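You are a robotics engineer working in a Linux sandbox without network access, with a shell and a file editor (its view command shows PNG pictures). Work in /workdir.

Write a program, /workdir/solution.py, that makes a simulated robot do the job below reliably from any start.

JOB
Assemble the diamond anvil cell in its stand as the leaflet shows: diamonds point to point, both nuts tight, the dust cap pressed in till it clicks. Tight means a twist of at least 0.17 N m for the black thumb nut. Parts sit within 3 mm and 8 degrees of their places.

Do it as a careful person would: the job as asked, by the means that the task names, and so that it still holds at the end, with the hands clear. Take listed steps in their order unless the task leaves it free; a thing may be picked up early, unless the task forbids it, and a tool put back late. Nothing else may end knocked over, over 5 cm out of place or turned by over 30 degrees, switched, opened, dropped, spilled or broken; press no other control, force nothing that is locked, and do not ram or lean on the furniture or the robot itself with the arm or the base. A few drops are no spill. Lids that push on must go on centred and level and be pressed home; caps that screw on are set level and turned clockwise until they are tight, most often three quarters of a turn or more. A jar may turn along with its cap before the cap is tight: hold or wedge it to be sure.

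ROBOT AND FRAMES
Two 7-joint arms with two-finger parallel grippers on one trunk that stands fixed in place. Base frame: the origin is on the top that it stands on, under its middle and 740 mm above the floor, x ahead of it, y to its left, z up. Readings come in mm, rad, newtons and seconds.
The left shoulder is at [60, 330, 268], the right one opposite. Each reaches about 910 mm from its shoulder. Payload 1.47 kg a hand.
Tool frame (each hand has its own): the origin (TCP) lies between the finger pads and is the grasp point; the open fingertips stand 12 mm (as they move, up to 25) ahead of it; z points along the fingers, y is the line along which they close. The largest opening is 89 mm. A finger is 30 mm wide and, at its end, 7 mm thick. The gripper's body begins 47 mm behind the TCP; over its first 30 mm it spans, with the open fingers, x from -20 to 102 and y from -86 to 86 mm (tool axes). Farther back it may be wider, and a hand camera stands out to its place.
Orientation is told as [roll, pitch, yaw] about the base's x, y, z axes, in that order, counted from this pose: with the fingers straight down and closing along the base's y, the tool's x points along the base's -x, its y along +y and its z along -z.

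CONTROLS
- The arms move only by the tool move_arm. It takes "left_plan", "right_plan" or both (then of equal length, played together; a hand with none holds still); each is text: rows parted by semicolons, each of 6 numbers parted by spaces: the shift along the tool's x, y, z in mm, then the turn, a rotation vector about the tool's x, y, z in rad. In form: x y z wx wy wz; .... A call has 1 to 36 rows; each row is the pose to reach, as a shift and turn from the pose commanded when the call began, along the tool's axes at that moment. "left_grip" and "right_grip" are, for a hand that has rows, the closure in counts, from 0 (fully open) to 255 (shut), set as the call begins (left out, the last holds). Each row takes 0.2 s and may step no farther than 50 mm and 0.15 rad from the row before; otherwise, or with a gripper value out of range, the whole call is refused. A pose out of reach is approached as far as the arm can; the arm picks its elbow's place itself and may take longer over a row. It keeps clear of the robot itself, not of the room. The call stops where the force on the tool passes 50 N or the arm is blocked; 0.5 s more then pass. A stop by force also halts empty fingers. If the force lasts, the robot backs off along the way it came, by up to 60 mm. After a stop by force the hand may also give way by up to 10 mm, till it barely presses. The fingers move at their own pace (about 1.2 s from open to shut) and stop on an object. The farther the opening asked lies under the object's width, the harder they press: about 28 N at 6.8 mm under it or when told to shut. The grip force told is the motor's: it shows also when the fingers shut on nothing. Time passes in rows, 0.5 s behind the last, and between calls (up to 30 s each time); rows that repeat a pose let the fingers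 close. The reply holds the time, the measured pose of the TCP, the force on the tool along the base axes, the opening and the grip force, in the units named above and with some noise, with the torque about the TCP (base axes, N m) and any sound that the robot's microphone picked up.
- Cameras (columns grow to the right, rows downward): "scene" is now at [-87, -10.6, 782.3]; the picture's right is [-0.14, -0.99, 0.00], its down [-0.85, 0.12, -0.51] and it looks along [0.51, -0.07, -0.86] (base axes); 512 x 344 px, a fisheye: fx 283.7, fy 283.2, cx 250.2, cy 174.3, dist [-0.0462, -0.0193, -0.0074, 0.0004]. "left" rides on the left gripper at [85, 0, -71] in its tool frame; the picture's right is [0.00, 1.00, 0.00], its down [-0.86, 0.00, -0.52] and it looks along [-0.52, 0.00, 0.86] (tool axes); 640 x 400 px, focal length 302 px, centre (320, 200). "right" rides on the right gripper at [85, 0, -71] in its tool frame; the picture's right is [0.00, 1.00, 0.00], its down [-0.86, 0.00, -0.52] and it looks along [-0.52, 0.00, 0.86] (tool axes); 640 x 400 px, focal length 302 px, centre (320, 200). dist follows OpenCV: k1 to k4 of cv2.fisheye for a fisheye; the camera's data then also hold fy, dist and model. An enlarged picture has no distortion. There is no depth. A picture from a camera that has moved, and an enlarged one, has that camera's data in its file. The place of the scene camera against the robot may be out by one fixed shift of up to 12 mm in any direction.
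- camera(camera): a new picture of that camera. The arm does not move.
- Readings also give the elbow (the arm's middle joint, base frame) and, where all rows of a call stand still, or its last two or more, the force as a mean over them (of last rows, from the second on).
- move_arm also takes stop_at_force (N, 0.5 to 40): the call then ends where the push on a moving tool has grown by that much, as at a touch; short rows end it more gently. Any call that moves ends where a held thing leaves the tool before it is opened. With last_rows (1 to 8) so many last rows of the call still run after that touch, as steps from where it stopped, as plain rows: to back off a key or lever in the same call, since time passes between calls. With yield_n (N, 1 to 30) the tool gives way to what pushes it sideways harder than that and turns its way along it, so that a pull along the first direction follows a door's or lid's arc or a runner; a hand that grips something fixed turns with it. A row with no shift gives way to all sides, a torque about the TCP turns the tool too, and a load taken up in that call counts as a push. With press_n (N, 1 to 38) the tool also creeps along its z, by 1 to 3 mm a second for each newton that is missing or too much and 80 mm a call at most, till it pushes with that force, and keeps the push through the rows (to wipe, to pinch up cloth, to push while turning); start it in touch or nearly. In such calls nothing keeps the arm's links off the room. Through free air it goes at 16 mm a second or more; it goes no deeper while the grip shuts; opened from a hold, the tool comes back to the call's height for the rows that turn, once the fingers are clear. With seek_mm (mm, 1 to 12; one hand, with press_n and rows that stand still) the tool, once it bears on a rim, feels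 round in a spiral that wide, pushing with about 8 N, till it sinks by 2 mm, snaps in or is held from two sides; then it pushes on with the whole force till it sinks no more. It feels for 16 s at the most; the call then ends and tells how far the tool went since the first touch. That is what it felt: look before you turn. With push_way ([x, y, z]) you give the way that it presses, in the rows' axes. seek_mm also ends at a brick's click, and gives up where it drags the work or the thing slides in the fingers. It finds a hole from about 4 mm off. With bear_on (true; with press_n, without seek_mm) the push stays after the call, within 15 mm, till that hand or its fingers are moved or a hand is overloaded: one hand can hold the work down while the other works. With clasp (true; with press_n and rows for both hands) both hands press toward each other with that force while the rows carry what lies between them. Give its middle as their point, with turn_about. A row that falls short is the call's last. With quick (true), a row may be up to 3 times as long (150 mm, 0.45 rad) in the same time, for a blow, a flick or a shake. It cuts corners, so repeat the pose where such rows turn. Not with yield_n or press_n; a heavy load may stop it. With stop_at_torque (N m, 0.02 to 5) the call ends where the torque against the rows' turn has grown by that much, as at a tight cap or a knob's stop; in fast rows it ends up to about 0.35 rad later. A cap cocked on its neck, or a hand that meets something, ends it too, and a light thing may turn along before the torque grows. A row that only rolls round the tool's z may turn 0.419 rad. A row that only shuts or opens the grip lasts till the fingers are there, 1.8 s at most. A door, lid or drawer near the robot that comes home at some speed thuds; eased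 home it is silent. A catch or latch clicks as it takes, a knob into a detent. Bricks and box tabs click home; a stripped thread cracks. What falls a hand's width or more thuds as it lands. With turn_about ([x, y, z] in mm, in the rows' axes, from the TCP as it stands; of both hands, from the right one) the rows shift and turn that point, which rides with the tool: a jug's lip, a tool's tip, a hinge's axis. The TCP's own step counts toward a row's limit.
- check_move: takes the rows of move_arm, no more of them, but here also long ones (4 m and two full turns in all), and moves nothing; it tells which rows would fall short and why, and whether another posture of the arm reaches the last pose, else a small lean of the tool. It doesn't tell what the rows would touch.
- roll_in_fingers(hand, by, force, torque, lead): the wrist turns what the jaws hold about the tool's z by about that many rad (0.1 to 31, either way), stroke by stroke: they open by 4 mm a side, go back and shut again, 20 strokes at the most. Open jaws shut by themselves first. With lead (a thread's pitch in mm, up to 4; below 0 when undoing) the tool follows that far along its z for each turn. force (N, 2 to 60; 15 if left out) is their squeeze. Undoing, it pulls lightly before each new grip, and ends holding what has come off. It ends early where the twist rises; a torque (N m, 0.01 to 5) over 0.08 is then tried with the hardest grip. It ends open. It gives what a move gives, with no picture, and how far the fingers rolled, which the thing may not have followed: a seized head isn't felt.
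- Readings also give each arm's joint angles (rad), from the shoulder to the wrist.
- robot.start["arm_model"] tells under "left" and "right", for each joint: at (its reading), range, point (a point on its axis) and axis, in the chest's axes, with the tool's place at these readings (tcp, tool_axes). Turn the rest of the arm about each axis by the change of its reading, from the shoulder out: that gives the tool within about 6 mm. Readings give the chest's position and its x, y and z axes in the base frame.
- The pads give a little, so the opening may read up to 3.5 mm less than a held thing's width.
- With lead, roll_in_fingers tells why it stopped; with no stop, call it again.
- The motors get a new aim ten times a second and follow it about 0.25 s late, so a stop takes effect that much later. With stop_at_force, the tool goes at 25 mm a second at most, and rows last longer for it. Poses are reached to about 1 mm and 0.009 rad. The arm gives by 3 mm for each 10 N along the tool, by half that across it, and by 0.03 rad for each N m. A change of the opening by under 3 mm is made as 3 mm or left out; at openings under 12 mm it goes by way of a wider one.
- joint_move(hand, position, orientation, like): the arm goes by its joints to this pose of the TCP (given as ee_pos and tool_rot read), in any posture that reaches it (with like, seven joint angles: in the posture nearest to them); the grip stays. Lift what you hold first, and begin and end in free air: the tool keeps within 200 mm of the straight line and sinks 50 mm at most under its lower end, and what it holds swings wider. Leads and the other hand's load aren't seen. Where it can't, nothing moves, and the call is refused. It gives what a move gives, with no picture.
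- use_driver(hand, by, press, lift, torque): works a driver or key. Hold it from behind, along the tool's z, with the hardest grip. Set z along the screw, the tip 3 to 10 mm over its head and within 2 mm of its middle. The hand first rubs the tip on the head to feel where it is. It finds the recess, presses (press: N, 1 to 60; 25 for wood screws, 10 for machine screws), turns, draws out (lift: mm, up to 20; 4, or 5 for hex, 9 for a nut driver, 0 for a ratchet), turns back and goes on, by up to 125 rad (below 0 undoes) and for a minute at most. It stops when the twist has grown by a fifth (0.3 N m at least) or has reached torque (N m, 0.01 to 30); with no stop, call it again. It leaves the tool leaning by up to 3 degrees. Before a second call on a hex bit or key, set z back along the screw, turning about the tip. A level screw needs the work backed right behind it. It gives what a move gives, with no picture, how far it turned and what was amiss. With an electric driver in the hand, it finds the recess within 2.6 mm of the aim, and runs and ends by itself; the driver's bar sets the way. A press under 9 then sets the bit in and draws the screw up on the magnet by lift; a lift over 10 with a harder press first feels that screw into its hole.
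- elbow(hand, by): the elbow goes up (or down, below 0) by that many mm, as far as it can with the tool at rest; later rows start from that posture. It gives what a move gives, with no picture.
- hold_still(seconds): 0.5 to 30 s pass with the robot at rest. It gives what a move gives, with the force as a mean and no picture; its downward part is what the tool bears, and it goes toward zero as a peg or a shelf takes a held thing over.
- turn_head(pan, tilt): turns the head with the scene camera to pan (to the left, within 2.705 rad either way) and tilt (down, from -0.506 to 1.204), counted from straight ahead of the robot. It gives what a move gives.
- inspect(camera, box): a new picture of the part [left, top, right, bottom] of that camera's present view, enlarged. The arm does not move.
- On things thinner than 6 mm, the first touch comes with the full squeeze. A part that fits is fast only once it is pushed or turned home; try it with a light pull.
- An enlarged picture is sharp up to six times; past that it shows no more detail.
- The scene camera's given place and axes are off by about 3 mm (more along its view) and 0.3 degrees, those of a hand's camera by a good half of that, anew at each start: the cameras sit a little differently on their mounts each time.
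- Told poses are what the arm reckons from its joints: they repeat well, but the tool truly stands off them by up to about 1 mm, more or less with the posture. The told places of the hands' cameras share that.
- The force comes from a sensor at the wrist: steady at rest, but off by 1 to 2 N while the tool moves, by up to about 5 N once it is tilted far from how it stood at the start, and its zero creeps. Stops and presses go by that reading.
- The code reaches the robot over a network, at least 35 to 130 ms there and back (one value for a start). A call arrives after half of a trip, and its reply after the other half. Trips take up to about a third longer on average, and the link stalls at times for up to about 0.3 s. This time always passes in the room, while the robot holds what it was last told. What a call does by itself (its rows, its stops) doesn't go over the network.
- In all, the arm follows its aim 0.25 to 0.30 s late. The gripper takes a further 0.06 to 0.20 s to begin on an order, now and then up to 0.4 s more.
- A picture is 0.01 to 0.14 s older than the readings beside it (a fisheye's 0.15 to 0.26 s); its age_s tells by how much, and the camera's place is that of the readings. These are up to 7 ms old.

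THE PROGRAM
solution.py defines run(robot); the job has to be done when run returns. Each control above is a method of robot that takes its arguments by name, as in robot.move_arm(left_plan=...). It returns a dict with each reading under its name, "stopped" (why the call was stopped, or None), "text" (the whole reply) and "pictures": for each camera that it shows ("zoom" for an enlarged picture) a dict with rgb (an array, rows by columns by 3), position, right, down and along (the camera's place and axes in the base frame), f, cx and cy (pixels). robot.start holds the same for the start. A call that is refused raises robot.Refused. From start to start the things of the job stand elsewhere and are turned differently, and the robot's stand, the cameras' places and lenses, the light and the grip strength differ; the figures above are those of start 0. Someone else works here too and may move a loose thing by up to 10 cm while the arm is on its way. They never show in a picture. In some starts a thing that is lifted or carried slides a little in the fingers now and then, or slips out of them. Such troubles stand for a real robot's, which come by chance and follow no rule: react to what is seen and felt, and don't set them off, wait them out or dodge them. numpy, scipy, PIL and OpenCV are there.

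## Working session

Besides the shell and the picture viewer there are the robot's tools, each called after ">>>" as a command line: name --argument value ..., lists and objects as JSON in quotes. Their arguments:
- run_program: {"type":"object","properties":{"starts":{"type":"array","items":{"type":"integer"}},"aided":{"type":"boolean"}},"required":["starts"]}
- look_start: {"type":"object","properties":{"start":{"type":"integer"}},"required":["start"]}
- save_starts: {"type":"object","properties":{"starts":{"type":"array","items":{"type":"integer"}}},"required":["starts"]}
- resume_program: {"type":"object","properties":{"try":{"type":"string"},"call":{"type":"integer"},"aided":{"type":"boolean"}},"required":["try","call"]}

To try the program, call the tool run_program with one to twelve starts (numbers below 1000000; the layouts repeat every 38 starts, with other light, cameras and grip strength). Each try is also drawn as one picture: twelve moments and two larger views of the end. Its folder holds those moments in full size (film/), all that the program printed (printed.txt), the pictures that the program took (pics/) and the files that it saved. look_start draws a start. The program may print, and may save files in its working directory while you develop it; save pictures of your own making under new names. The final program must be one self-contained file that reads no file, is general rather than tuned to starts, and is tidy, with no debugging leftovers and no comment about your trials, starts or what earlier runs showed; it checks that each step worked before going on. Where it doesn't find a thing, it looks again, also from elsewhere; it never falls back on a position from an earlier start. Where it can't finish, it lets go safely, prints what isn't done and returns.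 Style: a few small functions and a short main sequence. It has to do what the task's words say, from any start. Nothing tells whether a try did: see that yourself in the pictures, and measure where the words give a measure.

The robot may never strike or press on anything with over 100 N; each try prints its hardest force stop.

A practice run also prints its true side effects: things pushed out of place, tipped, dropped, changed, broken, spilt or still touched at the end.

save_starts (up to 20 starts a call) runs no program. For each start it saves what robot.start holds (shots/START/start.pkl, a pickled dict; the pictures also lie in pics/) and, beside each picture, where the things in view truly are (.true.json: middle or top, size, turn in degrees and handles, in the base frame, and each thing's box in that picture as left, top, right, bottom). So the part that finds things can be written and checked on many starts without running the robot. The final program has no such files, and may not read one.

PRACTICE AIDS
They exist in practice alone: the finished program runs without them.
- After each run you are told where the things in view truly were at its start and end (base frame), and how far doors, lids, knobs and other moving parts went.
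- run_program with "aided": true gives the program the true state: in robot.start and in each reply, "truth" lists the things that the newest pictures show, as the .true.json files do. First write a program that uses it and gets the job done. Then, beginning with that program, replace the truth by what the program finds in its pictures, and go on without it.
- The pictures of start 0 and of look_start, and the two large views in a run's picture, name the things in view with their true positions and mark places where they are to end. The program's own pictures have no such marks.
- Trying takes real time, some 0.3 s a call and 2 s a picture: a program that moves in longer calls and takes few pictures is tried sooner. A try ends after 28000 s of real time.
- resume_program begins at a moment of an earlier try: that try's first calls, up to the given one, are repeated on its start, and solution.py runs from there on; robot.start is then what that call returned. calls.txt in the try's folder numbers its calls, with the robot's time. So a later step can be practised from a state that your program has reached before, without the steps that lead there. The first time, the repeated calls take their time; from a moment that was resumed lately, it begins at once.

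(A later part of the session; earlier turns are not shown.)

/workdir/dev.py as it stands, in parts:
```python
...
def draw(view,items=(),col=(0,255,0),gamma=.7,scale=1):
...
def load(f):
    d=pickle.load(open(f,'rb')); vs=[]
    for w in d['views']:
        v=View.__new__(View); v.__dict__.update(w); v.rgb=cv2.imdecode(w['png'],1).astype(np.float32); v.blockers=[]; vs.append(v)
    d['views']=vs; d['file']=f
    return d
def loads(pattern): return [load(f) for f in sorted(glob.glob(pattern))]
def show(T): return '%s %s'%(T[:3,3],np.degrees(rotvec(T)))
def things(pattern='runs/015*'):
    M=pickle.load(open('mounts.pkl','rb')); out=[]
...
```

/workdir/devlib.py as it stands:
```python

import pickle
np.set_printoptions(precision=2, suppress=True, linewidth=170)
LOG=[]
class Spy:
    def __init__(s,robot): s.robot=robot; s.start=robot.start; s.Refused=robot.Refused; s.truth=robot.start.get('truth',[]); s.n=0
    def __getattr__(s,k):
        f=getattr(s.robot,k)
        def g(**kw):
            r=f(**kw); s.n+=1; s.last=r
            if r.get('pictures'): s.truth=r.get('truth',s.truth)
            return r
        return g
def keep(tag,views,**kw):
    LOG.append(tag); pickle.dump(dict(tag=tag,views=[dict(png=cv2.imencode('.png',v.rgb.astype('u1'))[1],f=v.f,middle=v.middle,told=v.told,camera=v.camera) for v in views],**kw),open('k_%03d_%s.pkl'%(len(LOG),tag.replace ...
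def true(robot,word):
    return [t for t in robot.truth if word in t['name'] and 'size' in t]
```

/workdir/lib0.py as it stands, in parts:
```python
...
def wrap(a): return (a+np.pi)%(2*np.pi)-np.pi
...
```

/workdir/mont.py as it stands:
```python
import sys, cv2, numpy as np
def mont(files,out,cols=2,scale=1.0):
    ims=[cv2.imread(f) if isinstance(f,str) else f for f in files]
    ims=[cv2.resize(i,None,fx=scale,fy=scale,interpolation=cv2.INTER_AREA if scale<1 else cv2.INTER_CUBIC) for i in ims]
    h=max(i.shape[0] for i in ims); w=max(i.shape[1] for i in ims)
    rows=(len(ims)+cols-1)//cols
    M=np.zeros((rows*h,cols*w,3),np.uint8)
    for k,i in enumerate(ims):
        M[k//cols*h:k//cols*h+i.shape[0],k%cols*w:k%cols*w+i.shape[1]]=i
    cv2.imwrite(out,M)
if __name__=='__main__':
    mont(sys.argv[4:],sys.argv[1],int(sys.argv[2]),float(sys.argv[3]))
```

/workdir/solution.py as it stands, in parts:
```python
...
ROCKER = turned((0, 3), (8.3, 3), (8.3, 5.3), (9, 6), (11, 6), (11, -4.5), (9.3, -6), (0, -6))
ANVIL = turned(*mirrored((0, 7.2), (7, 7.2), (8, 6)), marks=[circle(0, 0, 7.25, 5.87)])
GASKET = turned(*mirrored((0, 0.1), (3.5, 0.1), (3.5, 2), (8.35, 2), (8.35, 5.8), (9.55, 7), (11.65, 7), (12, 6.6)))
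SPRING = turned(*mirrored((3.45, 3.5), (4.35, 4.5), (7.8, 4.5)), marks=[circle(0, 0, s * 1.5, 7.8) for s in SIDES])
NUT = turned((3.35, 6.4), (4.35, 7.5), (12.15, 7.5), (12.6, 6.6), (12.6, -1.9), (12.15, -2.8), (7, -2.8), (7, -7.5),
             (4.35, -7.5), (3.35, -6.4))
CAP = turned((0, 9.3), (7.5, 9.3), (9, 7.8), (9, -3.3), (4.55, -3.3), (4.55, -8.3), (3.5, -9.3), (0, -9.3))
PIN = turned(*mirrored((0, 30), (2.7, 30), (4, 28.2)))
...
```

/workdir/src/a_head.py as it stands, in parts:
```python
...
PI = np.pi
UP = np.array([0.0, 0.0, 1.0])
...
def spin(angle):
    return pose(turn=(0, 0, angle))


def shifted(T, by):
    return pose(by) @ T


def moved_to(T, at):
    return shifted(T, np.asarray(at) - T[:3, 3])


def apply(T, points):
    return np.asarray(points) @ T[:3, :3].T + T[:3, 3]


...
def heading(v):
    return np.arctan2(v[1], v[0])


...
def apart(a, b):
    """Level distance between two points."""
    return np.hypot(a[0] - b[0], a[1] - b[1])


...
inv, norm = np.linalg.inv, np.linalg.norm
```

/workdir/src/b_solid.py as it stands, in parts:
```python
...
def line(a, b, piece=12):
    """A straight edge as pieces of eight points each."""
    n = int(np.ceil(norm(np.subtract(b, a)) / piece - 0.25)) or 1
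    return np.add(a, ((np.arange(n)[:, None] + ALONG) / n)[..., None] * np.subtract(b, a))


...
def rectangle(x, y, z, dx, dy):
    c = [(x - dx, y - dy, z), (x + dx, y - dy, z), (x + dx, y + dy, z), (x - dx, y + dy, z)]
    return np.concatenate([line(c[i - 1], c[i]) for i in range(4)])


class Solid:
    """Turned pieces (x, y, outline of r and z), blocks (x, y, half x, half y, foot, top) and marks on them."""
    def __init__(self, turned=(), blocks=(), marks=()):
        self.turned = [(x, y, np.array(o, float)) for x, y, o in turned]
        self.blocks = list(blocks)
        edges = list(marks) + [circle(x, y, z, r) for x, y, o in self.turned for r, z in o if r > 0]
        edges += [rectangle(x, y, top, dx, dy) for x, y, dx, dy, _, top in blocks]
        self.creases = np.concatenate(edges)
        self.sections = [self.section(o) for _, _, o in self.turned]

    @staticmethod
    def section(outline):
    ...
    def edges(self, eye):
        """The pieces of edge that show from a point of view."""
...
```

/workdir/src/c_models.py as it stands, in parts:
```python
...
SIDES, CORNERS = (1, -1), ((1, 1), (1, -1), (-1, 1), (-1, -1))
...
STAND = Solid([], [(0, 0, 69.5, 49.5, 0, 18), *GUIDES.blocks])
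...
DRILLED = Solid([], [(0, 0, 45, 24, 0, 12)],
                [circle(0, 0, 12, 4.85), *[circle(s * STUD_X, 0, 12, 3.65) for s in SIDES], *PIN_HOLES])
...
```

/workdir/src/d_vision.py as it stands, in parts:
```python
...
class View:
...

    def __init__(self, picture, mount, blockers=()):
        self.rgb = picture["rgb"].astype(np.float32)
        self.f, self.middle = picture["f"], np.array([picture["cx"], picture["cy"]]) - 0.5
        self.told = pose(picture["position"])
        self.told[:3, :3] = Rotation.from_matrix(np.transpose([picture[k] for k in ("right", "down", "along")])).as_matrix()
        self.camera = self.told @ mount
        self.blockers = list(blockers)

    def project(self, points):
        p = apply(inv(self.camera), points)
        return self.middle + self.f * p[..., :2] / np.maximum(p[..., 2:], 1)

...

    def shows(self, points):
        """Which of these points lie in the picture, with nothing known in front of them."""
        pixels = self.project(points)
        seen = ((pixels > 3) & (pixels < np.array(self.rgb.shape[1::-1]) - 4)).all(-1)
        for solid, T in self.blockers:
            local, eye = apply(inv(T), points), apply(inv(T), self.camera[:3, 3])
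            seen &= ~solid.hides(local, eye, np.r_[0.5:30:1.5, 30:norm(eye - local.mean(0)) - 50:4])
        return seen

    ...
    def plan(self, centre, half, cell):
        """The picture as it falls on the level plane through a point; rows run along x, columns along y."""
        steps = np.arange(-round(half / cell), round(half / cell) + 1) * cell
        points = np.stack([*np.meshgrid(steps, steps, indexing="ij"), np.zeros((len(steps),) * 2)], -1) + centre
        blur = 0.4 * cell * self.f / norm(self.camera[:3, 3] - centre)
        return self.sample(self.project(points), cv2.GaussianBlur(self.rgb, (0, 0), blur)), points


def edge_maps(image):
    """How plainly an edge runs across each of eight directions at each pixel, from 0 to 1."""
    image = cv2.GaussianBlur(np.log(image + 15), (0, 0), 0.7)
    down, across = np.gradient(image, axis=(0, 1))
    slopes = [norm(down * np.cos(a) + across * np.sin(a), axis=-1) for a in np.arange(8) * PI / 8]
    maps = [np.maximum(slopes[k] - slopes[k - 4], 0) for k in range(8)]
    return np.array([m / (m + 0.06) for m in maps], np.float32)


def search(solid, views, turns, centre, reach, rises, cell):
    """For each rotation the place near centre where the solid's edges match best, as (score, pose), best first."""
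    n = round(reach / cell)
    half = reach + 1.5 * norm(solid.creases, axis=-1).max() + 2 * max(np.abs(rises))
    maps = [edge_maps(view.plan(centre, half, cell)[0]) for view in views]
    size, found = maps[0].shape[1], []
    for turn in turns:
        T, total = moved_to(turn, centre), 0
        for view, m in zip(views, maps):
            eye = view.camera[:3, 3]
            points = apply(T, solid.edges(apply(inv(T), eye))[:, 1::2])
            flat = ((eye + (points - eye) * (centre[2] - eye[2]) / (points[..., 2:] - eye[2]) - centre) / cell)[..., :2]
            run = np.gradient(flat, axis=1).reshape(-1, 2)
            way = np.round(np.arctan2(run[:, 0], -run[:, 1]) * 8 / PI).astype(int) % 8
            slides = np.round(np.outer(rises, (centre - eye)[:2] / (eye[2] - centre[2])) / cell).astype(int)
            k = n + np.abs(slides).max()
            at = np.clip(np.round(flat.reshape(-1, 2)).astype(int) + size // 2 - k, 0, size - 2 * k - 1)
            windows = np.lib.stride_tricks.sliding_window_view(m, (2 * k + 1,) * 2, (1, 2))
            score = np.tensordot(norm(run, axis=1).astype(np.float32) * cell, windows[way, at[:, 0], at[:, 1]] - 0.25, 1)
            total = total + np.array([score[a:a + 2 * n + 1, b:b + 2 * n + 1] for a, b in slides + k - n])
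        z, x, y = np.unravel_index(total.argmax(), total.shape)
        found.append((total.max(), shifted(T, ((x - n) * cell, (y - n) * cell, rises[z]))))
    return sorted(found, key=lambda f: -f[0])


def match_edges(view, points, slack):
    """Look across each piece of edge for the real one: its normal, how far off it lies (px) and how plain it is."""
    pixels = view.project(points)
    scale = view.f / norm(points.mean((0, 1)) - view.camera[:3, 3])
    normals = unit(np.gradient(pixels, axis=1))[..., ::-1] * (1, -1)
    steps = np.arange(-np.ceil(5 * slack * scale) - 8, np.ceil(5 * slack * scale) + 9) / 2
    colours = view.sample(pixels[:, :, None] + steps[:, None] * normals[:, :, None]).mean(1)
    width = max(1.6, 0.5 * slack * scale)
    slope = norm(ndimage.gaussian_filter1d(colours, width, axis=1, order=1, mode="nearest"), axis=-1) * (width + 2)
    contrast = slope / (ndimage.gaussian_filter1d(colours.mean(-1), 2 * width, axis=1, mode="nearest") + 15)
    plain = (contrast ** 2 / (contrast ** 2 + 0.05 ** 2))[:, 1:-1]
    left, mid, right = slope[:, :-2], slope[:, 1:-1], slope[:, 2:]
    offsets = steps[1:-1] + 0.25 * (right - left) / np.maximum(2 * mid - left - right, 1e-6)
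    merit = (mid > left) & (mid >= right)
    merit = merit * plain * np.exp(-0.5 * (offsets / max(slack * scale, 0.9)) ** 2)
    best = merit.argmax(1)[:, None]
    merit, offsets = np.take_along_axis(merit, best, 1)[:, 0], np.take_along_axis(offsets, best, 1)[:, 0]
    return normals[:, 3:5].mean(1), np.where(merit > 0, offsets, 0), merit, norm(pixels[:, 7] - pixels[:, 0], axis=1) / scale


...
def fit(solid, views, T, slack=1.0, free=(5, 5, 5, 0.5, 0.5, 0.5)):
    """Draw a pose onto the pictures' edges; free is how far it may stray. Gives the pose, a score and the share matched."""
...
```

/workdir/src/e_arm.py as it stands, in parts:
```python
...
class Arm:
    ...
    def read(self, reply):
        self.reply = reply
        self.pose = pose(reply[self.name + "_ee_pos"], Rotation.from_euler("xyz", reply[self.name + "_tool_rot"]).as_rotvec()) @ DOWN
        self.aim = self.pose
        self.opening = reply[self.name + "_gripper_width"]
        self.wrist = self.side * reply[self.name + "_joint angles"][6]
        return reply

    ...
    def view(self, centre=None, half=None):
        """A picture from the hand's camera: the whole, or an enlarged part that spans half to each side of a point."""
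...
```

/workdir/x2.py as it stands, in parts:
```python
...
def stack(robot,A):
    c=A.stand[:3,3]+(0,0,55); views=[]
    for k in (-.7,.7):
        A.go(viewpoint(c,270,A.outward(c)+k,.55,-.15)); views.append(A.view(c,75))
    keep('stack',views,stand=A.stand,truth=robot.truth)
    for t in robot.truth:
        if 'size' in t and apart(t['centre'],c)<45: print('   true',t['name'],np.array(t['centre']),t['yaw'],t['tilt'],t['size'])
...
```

View /workdir/v/a.png

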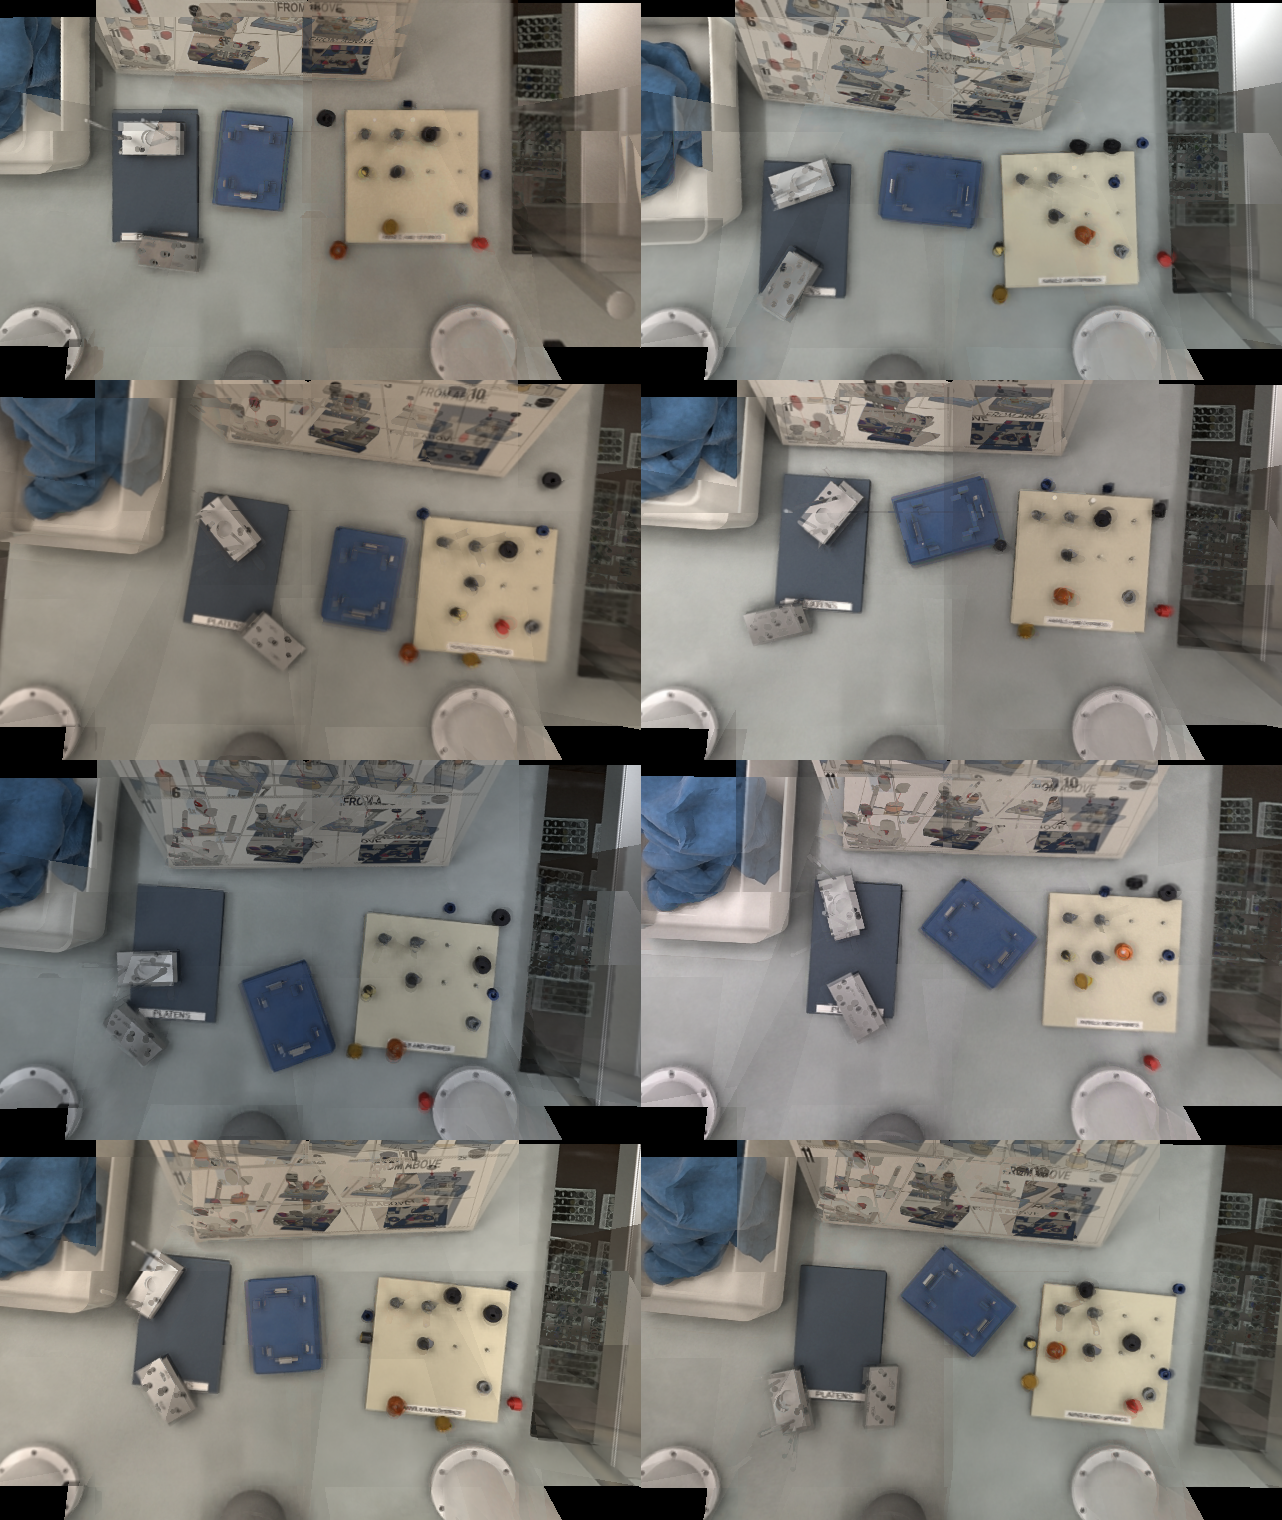

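```bash
cd /workdir
cat > t9.py <<'EOF'
from dev import *
P=pickle.load(open('poses.pkl','rb')); W={}
for d in loads('runs/015*/k_*over*'):
    W[d['file'].split('/')[1],d['tag'][5:]]=np.median([v.plan(np.array([200,-50,0.]),100,4)[0] for v in d['views']],(0,1,2))
    for t in d.get('truth',[]):
        if d['file'][14:16] in('9/','14') and any(w in t['name'] for w in('basket','leaflet','board')): print(t['name'],t['centre'],t['size'],t['yaw'])
S={'rocker':ROCKER,'anvil':ANVIL,'ring':GASKET,'stack':SPRING,'nut':NUT,'cap':CAP,'pin':PIN}; C={}
for d in things():
    if d['kind'] not in S: continue
    T=P[d['file']]; c=[]
    for v in d['views']:
        m=cv2.fillConvexPoly(np.zeros(v.rgb.shape[:2],'u1'),cv2.convexHull(v.project(apply(T,.85*S[d['kind']].creases.reshape(-1,3))).astype('i4')),1)>0
        c.append(np.median(v.rgb[m],0)/W[d['run'],d['hand']])
    C.setdefault(d['kind']+('U' if d['kind']=='anvil' and d['thing']['tilt']<45 else ''),[]).extend(c)
for k,c in C.items():
    c=np.log(np.array(c)+.08); f=np.c_[c[:,0]-c[:,1],c[:,2]-c[:,1],c.mean(1)]; print(k,f.mean(0),f.std(0),f.min(0),f.max(0))
print(np.array(list(W.values())).astype(int).tolist())
EOF
python3 t9.py
```

```text
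anvil cell leaflet [562.0, -180.0, 133.0] [420.0, 193.0, 265.0] -97.0
platen board [308.0, 27.0, 4.0] [130.0, 200.0, 8.0] -99.0
anvil board [271.0, -348.0, 11.0] [200.0, 200.0, 22.0] -96.0
laundry basket [494.0, 239.0, 45.0] [300.0, 230.0, 90.0] 174.0
anvil cell leaflet [539.0, -109.0, 133.0] [420.0, 193.0, 265.0] -95.0
platen board [293.0, 83.0, 4.0] [130.0, 200.0, 8.0] -94.0
anvil board [260.0, -315.0, 11.0] [200.0, 200.0, 22.0] -96.0
laundry basket [487.0, 270.0, 45.0] [300.0, 230.0, 90.0] 174.0
cap [ 1.01 -0.08 -0.22] [0.1  0.04 0.15] [ 0.86 -0.14 -0.44] [ 1.15 -0.04  0.04]
nut [ 0.04  0.06 -1.09] [0.02 0.02 0.27] [-0.   -0.02 -1.75] [ 0.08  0.08 -0.67]
stack [-0.17  0.36 -0.9 ] [0.06 0.08 0.28] [-0.24  0.16 -1.32] [-0.    0.47 -0.13]
anvil [ 0.02  0.06 -0.66] [0.01 0.03 0.26] [ 0.01 -0.04 -1.  ] [ 0.03  0.09 -0.08]
pin [ 0.05 -0.1   0.  ] [0.01 0.04 0.12] [ 0.03 -0.2  -0.2 ] [ 0.06 -0.05  0.28]
rocker [ 0.27 -0.74 -0.25] [0.03 0.07 0.26] [ 0.2  -0.88 -0.55] [ 0.3  -0.59  0.48]
anvilU [ 0.1  -0.11 -0.26] [0.03 0.1  0.19] [ 0.04 -0.28 -0.61] [0.14 0.05 0.04]
ring [ 0.65 -0.57 -0.5 ] [0.05 0.09 0.2 ] [ 0.59 -0.8  -0.83] [ 0.8  -0.44 -0.02]
[[145, 146, 136], [127, 120, 109], [139, 141, 136], [116, 122, 120], [117, 111, 101], [109, 104, 95], [163, 163, 158], [127, 125, 120], [75, 80, 90], [74, 79, 90], [143, 141, 141], [140, 140, 137], [138, 134, 124], [144, 143, 133], [124, 121, 113], [137, 141, 134]]
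```

```bash
cd /workdir && cat >> src/c_models.py <<'EOF'


def post(x, y, r, top, foot=8):
    return x, y, [(0, top), (r, top), (r, foot), (0, foot)]


PIN_HOLDERS, CAP_CUP = [(64, 72), (64, 24)], (-48, -72)
ANVIL_BOARD = Solid([*[post(x, y, 7.3, 22) for x, y in PIN_HOLDERS], post(*CAP_CUP, 9, 16), post(8, 24, 9, 14),
                     *[post(x, y, 2.5, 15) for x in (8, 64) for y in (-24, -72)]], [(0, 0, 100, 100, 0, 8)])
PLATEN_BOARD = Solid([], [(0, 0, 100, 65, 0, 8)])
BASKET = Solid([], [(0, 0, 150, 115, 0, 90)])
LEAFLET = Solid(marks=[line((0, -210, 0), (0, 210, 0)), *[line((0, s * 210, 0), (110, s * 210, 180)) for s in SIDES]])
EOF
python3 - <<'EOF'
s=open('src/d_vision.py').read()
s=s.replace('''    def __init__(self, picture, mount, blockers=()):''','''    def __init__(self, picture, mount, hand=()):''')
s=s.replace('''        self.blockers = list(blockers)
''','''        self.blockers = []
        self.clear = np.pad(np.ones(np.subtract(self.rgb.shape[:2], 8), np.uint8), 4)
        for corners in hand:
            cv2.fillConvexPoly(self.clear, cv2.convexHull(self.project(corners).clip(-3e4, 3e4).astype(np.int32)), 0)
''')
s=s.replace('''        pixels = self.project(points)
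        seen = ((pixels > 3) & (pixels < np.array(self.rgb.shape[1::-1]) - 4)).all(-1)
''','''        seen = self.covers(points)
''')
s=s.replace('''    def shows(self, points):''','''    def covers(self, points):
        pixels = self.project(points).clip(0, np.subtract(self.clear.shape[::-1], 1)).astype(int)
        return self.clear[pixels[..., 1], pixels[..., 0]] > 0

    def shows(self, points):''')
s=s.replace("cv2.GaussianBlur(self.rgb, (0, 0), blur)), points","cv2.GaussianBlur(self.rgb, (0, 0), blur)), self.covers(points)")
s=s.replace("def edge_maps(image):","def edge_maps(image, seen):").replace("from 0 to 1.","below 0 where there is none.")
s=s.replace("np.array([m / (m + 0.06) for m in maps], np.float32)","np.array([(m / (m + 0.06) - 0.25) * seen for m in maps], np.float32)")
s=s.replace("edge_maps(view.plan(centre, half, cell)[0])","edge_maps(*view.plan(centre, half, cell))").replace("at[:, 1]] - 0.25, 1)","at[:, 1]], 1)")
open('src/d_vision.py','w').write(s)
s=open('dev.py').read()
s=s.replace("v.blockers=[]; vs.append(v)","""v.blockers=[]; vs.append(v)
        if 'clear' in w: v.clear=cv2.imdecode(w['clear'],0)
        else:
            v.clear=np.pad(np.ones(np.subtract(v.rgb.shape[:2], 8), np.uint8), 4)
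            if 'over' in d['tag']:
                for s in SIDES: cv2.fillConvexPoly(v.clear,np.array([(320+s*a,b) for a,b in((122,248),(155,248),(290,400),(130,400),(105,320))],'i4'),0)""")
open('dev.py','w').write(s)
s=open('devlib.py').read()
s=s.replace("f=v.f,","clear=cv2.imencode('.png',v.clear)[1],f=v.f,")
open('devlib.py','w').write(s)
EOF
cat > t10.py <<'EOF'
from dev import *
D=loads('runs/015*/k_*over*'); M=pickle.load(open('mounts.pkl','rb')); LEVEL=(20,20,.01,1e-4,1e-4,.2); out={}
for l,r in zip(D[::2],D[1::2]):
    run=l['file'].split('/')[1]; V=l['views']+r['views']; msg=run; out[run]={}
    for d in (l,r):
        for v in d['views']: v.camera=v.told@M[run,d['tag'][5:]][0]
    for name,S,c,reach,yaws in (('anvil board',ANVIL_BOARD,(300,-270,0),150,np.arange(-.3,.3,.03)),('platen board',PLATEN_BOARD,(300,100,0),160,np.arange(-.4,.4,.03)),('loading stand',STAND,(290,-60,0),210,np.arange(0,PI,.05)),('basket',BASKET,(490,320,0),150,np.arange(-.4,.4,.03)),('leaflet',LEAFLET,(460,-70,0),160,np.arange(-.25,.25,.02))):
        t0=time.time(); F=search(S,V,[spin(a) for a in yaws],np.array(c,float),reach,[0],4); t1=time.time()
        T=search(S,V,[F[0][1]@spin(a) for a in np.arange(-.06,.07,.02)],F[0][1][:3,3],24,[0],2)[0][1]
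        T,sc,sh=fit(S,V,T,2,LEVEL); out[run][name]=T
        t=[t for t in r['truth'] if name in t['name']]
        c=apply(T,(96.5*(S is LEAFLET),0,0))
        msg+=' | %s %s %.1f sh%.2f %.1fs'%(name[:3],(c-t[0]['centre'])[:2].round(),wrap(np.degrees(heading(T[:3,0]))-t[0]['yaw'],90),sh,time.time()-t0) if t else ' | %s? %s sh%.2f'%(name[:3],c[:2].round(),sh)
    print(msg)
pickle.dump(out,open('fix.pkl','wb'))
o=out[run]; items=[(ANVIL_BOARD,o['anvil board']),(PLATEN_BOARD,o['platen board']),(BASKET,o['basket']),(LEAFLET,o['leaflet'])]
Z=[d['views'][0] for d in things('runs/'+run) if d['kind']=='pin' or d['thing']['tilt']==180 or d['kind']=='cap' or d['kind']=='nut']
mont([draw(V[0],items),draw(V[3],items)]+[draw(v,items[:1]) for v in Z[:4]],'v/a.png',2)
EOF
python3 t10.py
```

```text
015_start1 | anv [ 1. -0.] -0.1 sh0.80 1.0s | pla [ 1. -1.] 0.1 sh0.81 0.4s | loa [ 0. -0.] -0.0 sh0.88 1.3s | bas [ 1. -0.] -0.0 sh0.87 0.4s | lea [ 5. 41.] 0.8 sh0.49 0.8s
015_start11 | anv [ 1. -1.] -0.2 sh0.78 0.9s | pla [ 3. -1.] 0.8 sh0.76 0.2s | loa [ 0. -0.] 0.3 sh0.89 1.2s | bas [-16.  -1.] -0.2 sh0.45 0.6s | lea [-64.  15.] 8.1 sh0.32 0.8s
015_start14 | anv [1. 1.] 0.6 sh0.76 1.1s | pla [1. 1.] -0.2 sh0.75 0.3s | loa [-0.  0.] 0.4 sh0.78 1.1s | bas [2. 0.] -1.0 sh0.56 0.4s | lea [ 1. -5.] -0.2 sh0.62 0.6s
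015_start17 | anv [ 0. -1.] 0.2 sh0.82 0.9s | pla [ 2. -1.] 0.2 sh0.77 0.2s | loa [-0. -1.] 0.1 sh0.87 0.6s | bas [-5.  3.] -0.1 sh0.53 0.4s | lea [5. 5.] -0.3 sh0.72 0.8s
015_start2 | anv [ 0. -0.] 0.3 sh0.81 1.0s | pla [ 2. -1.] 0.0 sh0.77 0.2s | loa [ 0. -1.] 0.2 sh0.92 0.6s | bas [ 4. -0.] 0.2 sh0.80 0.4s | lea [ 3. -8.] -0.3 sh0.64 0.6s
015_start5 | anv [-1.  0.] -0.3 sh0.79 1.1s | pla [1. 0.] 0.6 sh0.74 0.4s | loa [-1.  0.] 0.4 sh0.86 1.2s | bas [-0.  3.] -0.1 sh0.73 0.6s | lea [ 2. -5.] 0.4 sh0.69 0.8s
015_start8 | anv [ 0. -0.] 0.5 sh0.81 1.1s | pla [ 1. -0.] 0.5 sh0.68 0.4s | loa [ 0. -1.] -0.2 sh0.84 1.2s | bas [1. 3.] 0.5 sh0.86 0.6s | lea [ 4. -4.] 0.6 sh0.64 0.8s
015_start9 | anv [1. 0.] 0.1 sh0.80 1.1s | pla [1. 0.] 0.0 sh0.73 0.4s | loa [-0. -0.] 0.1 sh0.86 1.2s | bas [0. 4.] 0.3 sh0.78 0.6s | lea [ 4. -3.] -1.8 sh0.63 0.7s
```

View /workdir/v/a.png

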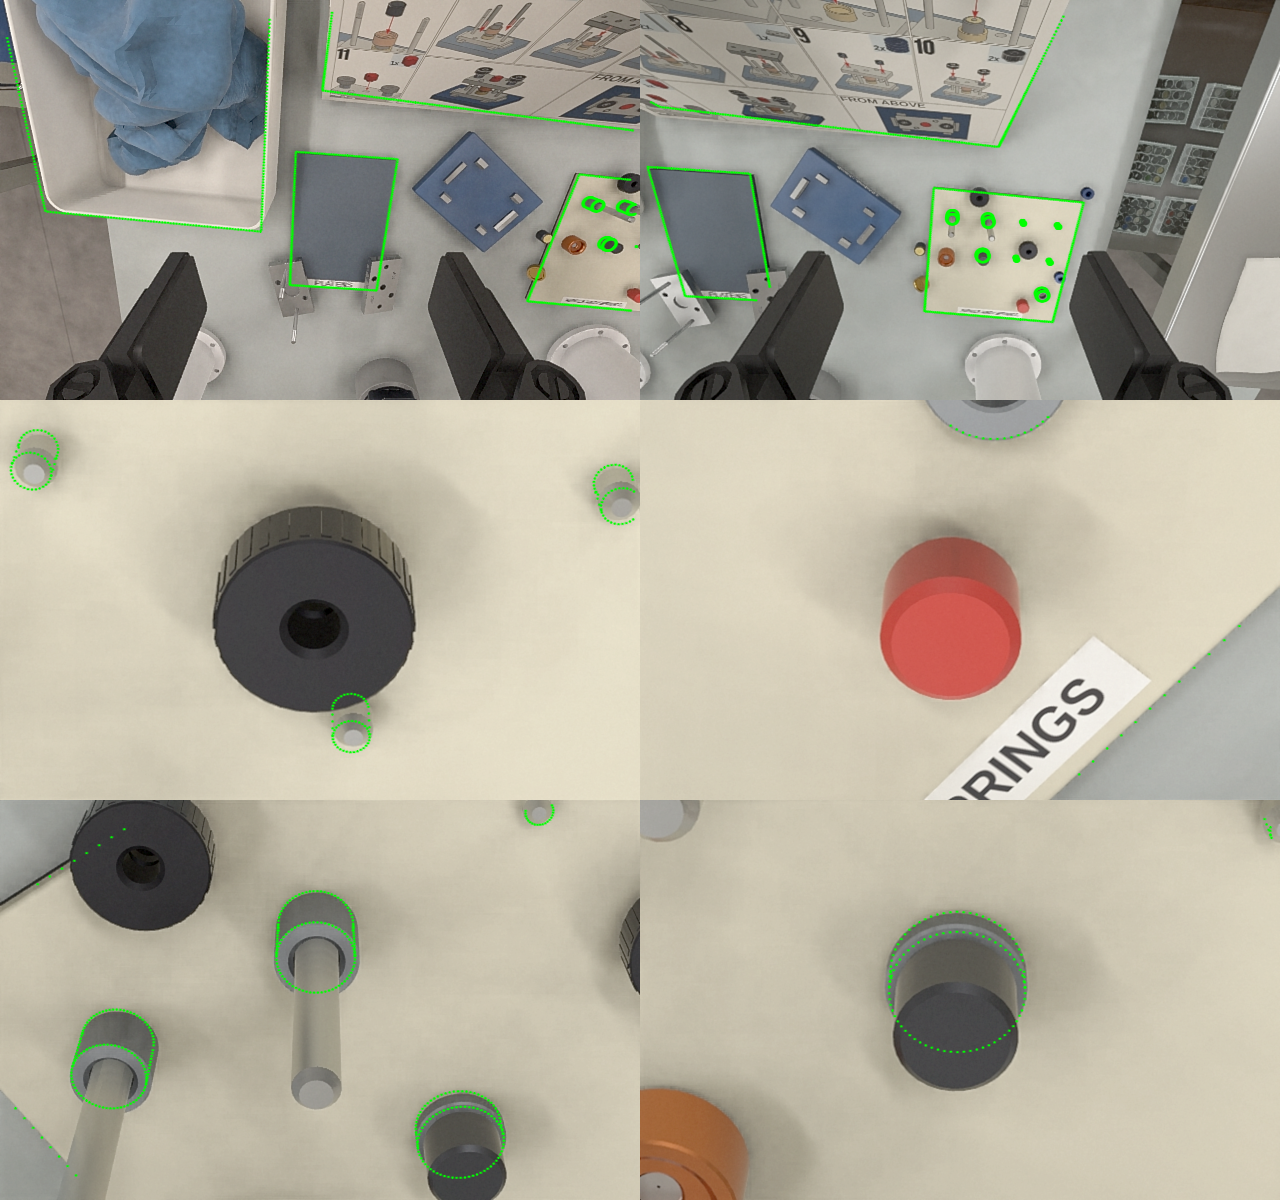

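```bash
cd /workdir && python3 - <<'EOF'
s=open('src/c_models.py').read()
s=s.replace("post(8, 24, 9, 14)","post(8, 24, 9, 12)").replace("post(x, y, 2.5, 15)","post(x, y, 2.5, 16)")
open('src/c_models.py','w').write(s)
s=open('src/b_solid.py').read()
s=s.replace("""        self.creases = np.concatenate(edges)
""","""        self.creases = np.concatenate(edges)
        self.points = np.concatenate(edges + [rectangle(x, y, foot, dx, dy) for x, y, dx, dy, foot, _ in blocks])[:, ::4].reshape(-1, 3)
        self.face = self.blocks[0][5] if blocks else 0
""")
open('src/b_solid.py','w').write(s)
s=open('src/d_vision.py').read()
s=s.replace('''        for corners in hand:
            cv2.fillConvexPoly(self.clear, cv2.convexHull(self.project(corners).clip(-3e4, 3e4).astype(np.int32)), 0)
''','')
s=s.replace("mount, hand=()):","mount):")
s=s.replace('''    def covers(self, points):''','''    def outline(self, points):
        """The pixels that the hull of these points takes up."""
        hull = cv2.convexHull(self.project(points).clip(-3e4, 3e4).round().astype(np.int32))
        return cv2.fillConvexPoly(np.zeros_like(self.clear), hull, 1) > 0

    def blank(self, points):
        self.clear[self.outline(points)] = 0

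    def covers(self, points):''')
a=s.index("def search("); b=s.index("def match_edges(")
s=s[:a]+'''def search(solid, views, turns, centre, reach, rises, cell):
    """For each rotation the place near centre where the solid's edges match best, as (score, pose), best first."""
    n, middle = round(reach / cell), centre + solid.face * UP
    half = reach + 1.5 * norm(solid.creases, axis=-1).max() + 2 * max(np.abs(rises))
    maps = [edge_maps(*view.plan(middle, half, cell)) for view in views]
    size, found = maps[0].shape[1], []
    for turn in turns:
        T, total = moved_to(turn, centre), 0
        for view, m in zip(views, maps):
            eye = view.camera[:3, 3] - middle
            points = apply(T, solid.edges(apply(inv(T), eye + middle))[:, 1::2]) - middle
            flat = (eye + (points - eye) * eye[2] / (eye[2] - points[..., 2:]))[..., :2] / cell
            steady = abs(points[..., 2]) * reach < 2 * cell * eye[2]
            run = np.gradient(flat, axis=1)[steady]
            way = np.round(np.arctan2(run[:, 0], -run[:, 1]) * 8 / PI).astype(int) % 8
            slides = np.round(np.outer(rises, -eye[:2] / eye[2]) / cell).astype(int)
            k = n + np.abs(slides).max()
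            at = np.clip(np.round(flat[steady]).astype(int) + size // 2 - k, 0, size - 2 * k - 1)
            windows = np.lib.stride_tricks.sliding_window_view(m, (2 * k + 1,) * 2, (1, 2))
            score = np.tensordot(norm(run, axis=1).astype(np.float32) * cell, windows[way, at[:, 0], at[:, 1]], 1)
            total = total + np.array([score[a:a + 2 * n + 1, b:b + 2 * n + 1] for a, b in slides + k - n])
        z, x, y = np.unravel_index(total.argmax(), total.shape)
        found.append((total.max(), shifted(T, ((x - n) * cell, (y - n) * cell, rises[z]))))
    return [T for _, T in sorted(found, key=lambda f: -f[0])]


'''.replace(", as (score, pose), best first",", best first")+s[b:]
s+='''

def tints(rgb, white):
    """Redness, blueness and lightness of colours against the table's."""
    r, g, b = np.moveaxis(np.log(rgb / white + 0.08), -1, 0)
    return np.array([r - g, b - g, (r + g + b) / 3], np.float32)


def disc(radius):
    return cv2.getStructuringElement(cv2.MORPH_ELLIPSE, (2 * radius + 1,) * 2)


def blots(view, centre, half):
    """A plan, in cells of 1 mm, of how much spots of a small part's size stand out; nan where it is not in view."""
    rgb, seen = view.plan(centre, half, 1)
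    red, blue, light = tints(cv2.GaussianBlur(rgb, (0, 0), 1.2), view.white)
    spots = [cv2.morphologyEx(c, cv2.MORPH_TOPHAT, disc(18)) for c in (1.5 * red, -1.5 * blue, blue, -light)]
    return np.where(seen, cv2.morphologyEx(cv2.GaussianBlur(sum(spots), (0, 0), 2), cv2.MORPH_OPEN, disc(4)), np.nan)
'''
open('src/d_vision.py','w').write(s)
EOF
cat >> dev.py <<'EOF'
def overs():
    D=loads('runs/015*/k_*over*'); M=pickle.load(open('mounts.pkl','rb')); out={}; W={}
    for l,r in zip(D[::2],D[1::2]):
        run=l['file'].split('/')[1]
        for d in (l,r):
            W[run,d['tag'][5:]]=w=np.median([v.plan(np.array([200,-50,0.]),100,4)[0] for v in d['views']],(0,1,2))
            for v in d['views']: v.camera=v.told@M[run,d['tag'][5:]][0]; v.white=w
        out[run]=(l['views']+r['views'],r['truth'])
    return out,W
EOF
cat > t11.py <<'EOF'
from dev import *
import warnings; warnings.simplefilter('ignore')
O,W=overs(); FX=pickle.load(open('fix.pkl','rb')); LEVEL=(20,20,.01,1e-4,1e-4,.2); ims=[]
for run,(V,truth) in O.items():
    t0=time.time(); fx=FX[run]
    F=search(LEAFLET,V,[spin(a) for a in np.arange(-.25,.25,.02)],np.array([460,-70,0.]),160,[0],4)
    F=[search(LEAFLET,V,[T@spin(a) for a in (-.02,0,.02)],T[:3,3],40,[0],3)[0] for T in F[:4]]
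    T,sc,sh=max((fit(LEAFLET,V,T,3,LEVEL) for T in F),key=lambda f:f[1]); t=[t for t in truth if 'leaflet' in t['name']][0]
    print(run,'leaflet',(apply(T,(96.5,0,0))-t['centre'])[:2].round(),'%.2f'%sh,end=' ')
    c=np.array([300,-100,14.]); B=np.nan_to_num(np.nanmedian([blots(v,c,450) for v in V],0))
    B=cv2.GaussianBlur(B,(0,0),3); P=np.stack([*np.mgrid[-450:451,-450:451],0*B],-1)+c
    ok=(apply(inv(T),P)[...,0]<-5)|(apply(inv(T),P)[...,1]<-230); ok&=(apply(inv(fx['anvil board']),P)[...,1]>-150)&(P[...,0]>30)
    ok&=~(abs(apply(inv(fx['basket']),P))[...,:2]<(150,115)).all(-1)
    B*=ok; ims.append(cv2.cvtColor((B[170:720][::-1,::-1]*170).clip(0,255).astype('u1'),cv2.COLOR_GRAY2BGR)); out=[]
    small=[t for t in truth if max(t['size'])<65]
    for k in range(13):
        i=np.unravel_index(B.argmax(),B.shape); p=P[i]; t=min(small,key=lambda t:apart(t['centre'],p)); d=apart(t['centre'],p)
        out.append('%s%.1f/%.0f'%(t['name'].split()[-1][:3],B[i],d) if d<12 else '??%.1f'%B[i]); B[norm(P-p,axis=-1)<17]=0
    print(' '.join(out),'%.0fs'%(time.time()-t0)); t0=time.time()
    for v in V: v.blank(apply(fx['loading stand'],STAND.points*1.05))
    for k in range(3):
        T=search(DRILLED,V,[spin(a) for a in np.arange(0,PI,.1)],np.array([280,100,4.]),200,[-4,0,4],2.5)[0]
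        t=min([t for t in truth if t['name'].endswith('platen')],key=lambda t:apart(t['centre'],T[:3,3]))
        print('     ',t['name'][:4],(T[:2,3]-t['centre'][:2]).round(),'%.0f'%wrap(np.degrees(heading(T[:3,0]))-t['yaw'],180),end='')
        for v in V: v.blank(apply(T,DRILLED.points*1.05))
    print(' %.0fs'%(time.time()-t0))
mont(ims,'v/a.png',3,.5)
EOF
python3 t11.py
```

```text
015_start1 leaflet [4. 3.] 0.57 cap2.1/3 roc2.1/1 rin2.0/2 ??1.7 nut1.6/1 nut1.5/0 ??1.2 anv1.2/0 sta1.1/2 sta1.0/3 ??1.0 anv0.8/1 ??0.8 4s
      stud [0. 0.] 2      dril [-0. -2.] -1      stud [-64. -97.] -90 2s
015_start11 leaflet [ -56. -142.] 0.38 roc2.1/3 rin1.9/7 ??1.7 rin1.7/11 cap1.6/4 sta1.4/1 anv1.1/2 ??1.1 ??0.9 anv0.8/3 ??0.8 ??0.8 ??0.8 4s
      dril [-1. -1.] 2      stud [-0.  0.] -0      stud [  7. -25.] -23 3s
015_start14 leaflet [2. 3.] 0.64 rin2.3/4 roc2.0/3 cap1.9/0 ??1.6 nut1.5/3 nut1.3/2 sta1.3/1 sta1.3/3 ??1.2 ??1.0 ??1.0 anv1.0/2 ??0.9 4s
      stud [-0. -2.] 1      dril [-2. -3.] 5      stud [-10.  -6.] 1 3s
015_start17 leaflet [5. 5.] 0.72 roc2.2/1 cap1.9/4 rin1.9/7 ??1.8 nut1.7/1 rin1.5/10 sta1.4/3 nut1.2/1 sta1.2/3 anv1.1/1 ??1.1 ??1.0 ??0.8 4s
      stud [ 2. -2.] -2      dril [-1. -0.] -1      stud [-8. -2.] -2 2s
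015_start2 leaflet [3. 4.] 0.64 rin2.2/9 cap2.1/3 roc2.1/2 rin2.0/8 ??1.9 nut1.7/6 nut1.5/1 sta1.4/2 ??1.3 anv1.2/1 ??1.2 sta1.2/0 ??1.2 4s
      stud [ 0. -1.] -0      dril [-2.  2.] 5      dril [ 10. -58.] 45 3s
015_start5 leaflet [ 2. -5.] 0.69 cap1.9/6 roc1.7/1 rin1.4/7 nut1.4/1 sta1.3/1 rin1.3/10 nut1.3/5 sta1.2/2 ??1.1 ??1.1 anv1.0/2 anv0.8/1 cap0.8/11 4s
      dril [-2. -2.] 2      stud [2. 0.] -3      dril [10. 28.] 59 2s
015_start8 leaflet [ 4. -4.] 0.64 rin2.1/8 roc2.0/2 cap2.0/6 ??1.8 rin1.8/9 nut1.6/1 nut1.6/3 ??1.4 sta1.3/1 sta1.2/4 ??1.2 ??1.1 anv1.1/0 4s
      dril [-2. -2.] -1      stud [2. 0.] 2      stud [ 106. -222.] -61 3s
015_start9 leaflet [4. 5.] 0.69 cap2.1/1 rin1.9/5 ??1.7 roc1.6/1 nut1.5/2 ??1.5 nut1.5/4 ??1.5 sta1.2/1 sta1.2/5 ??1.2 ??1.1 anv1.1/1 4s
      dril [-2. -4.] 2      stud [-2. -1.] 0      stud [-12. -51.] 75 3s
```

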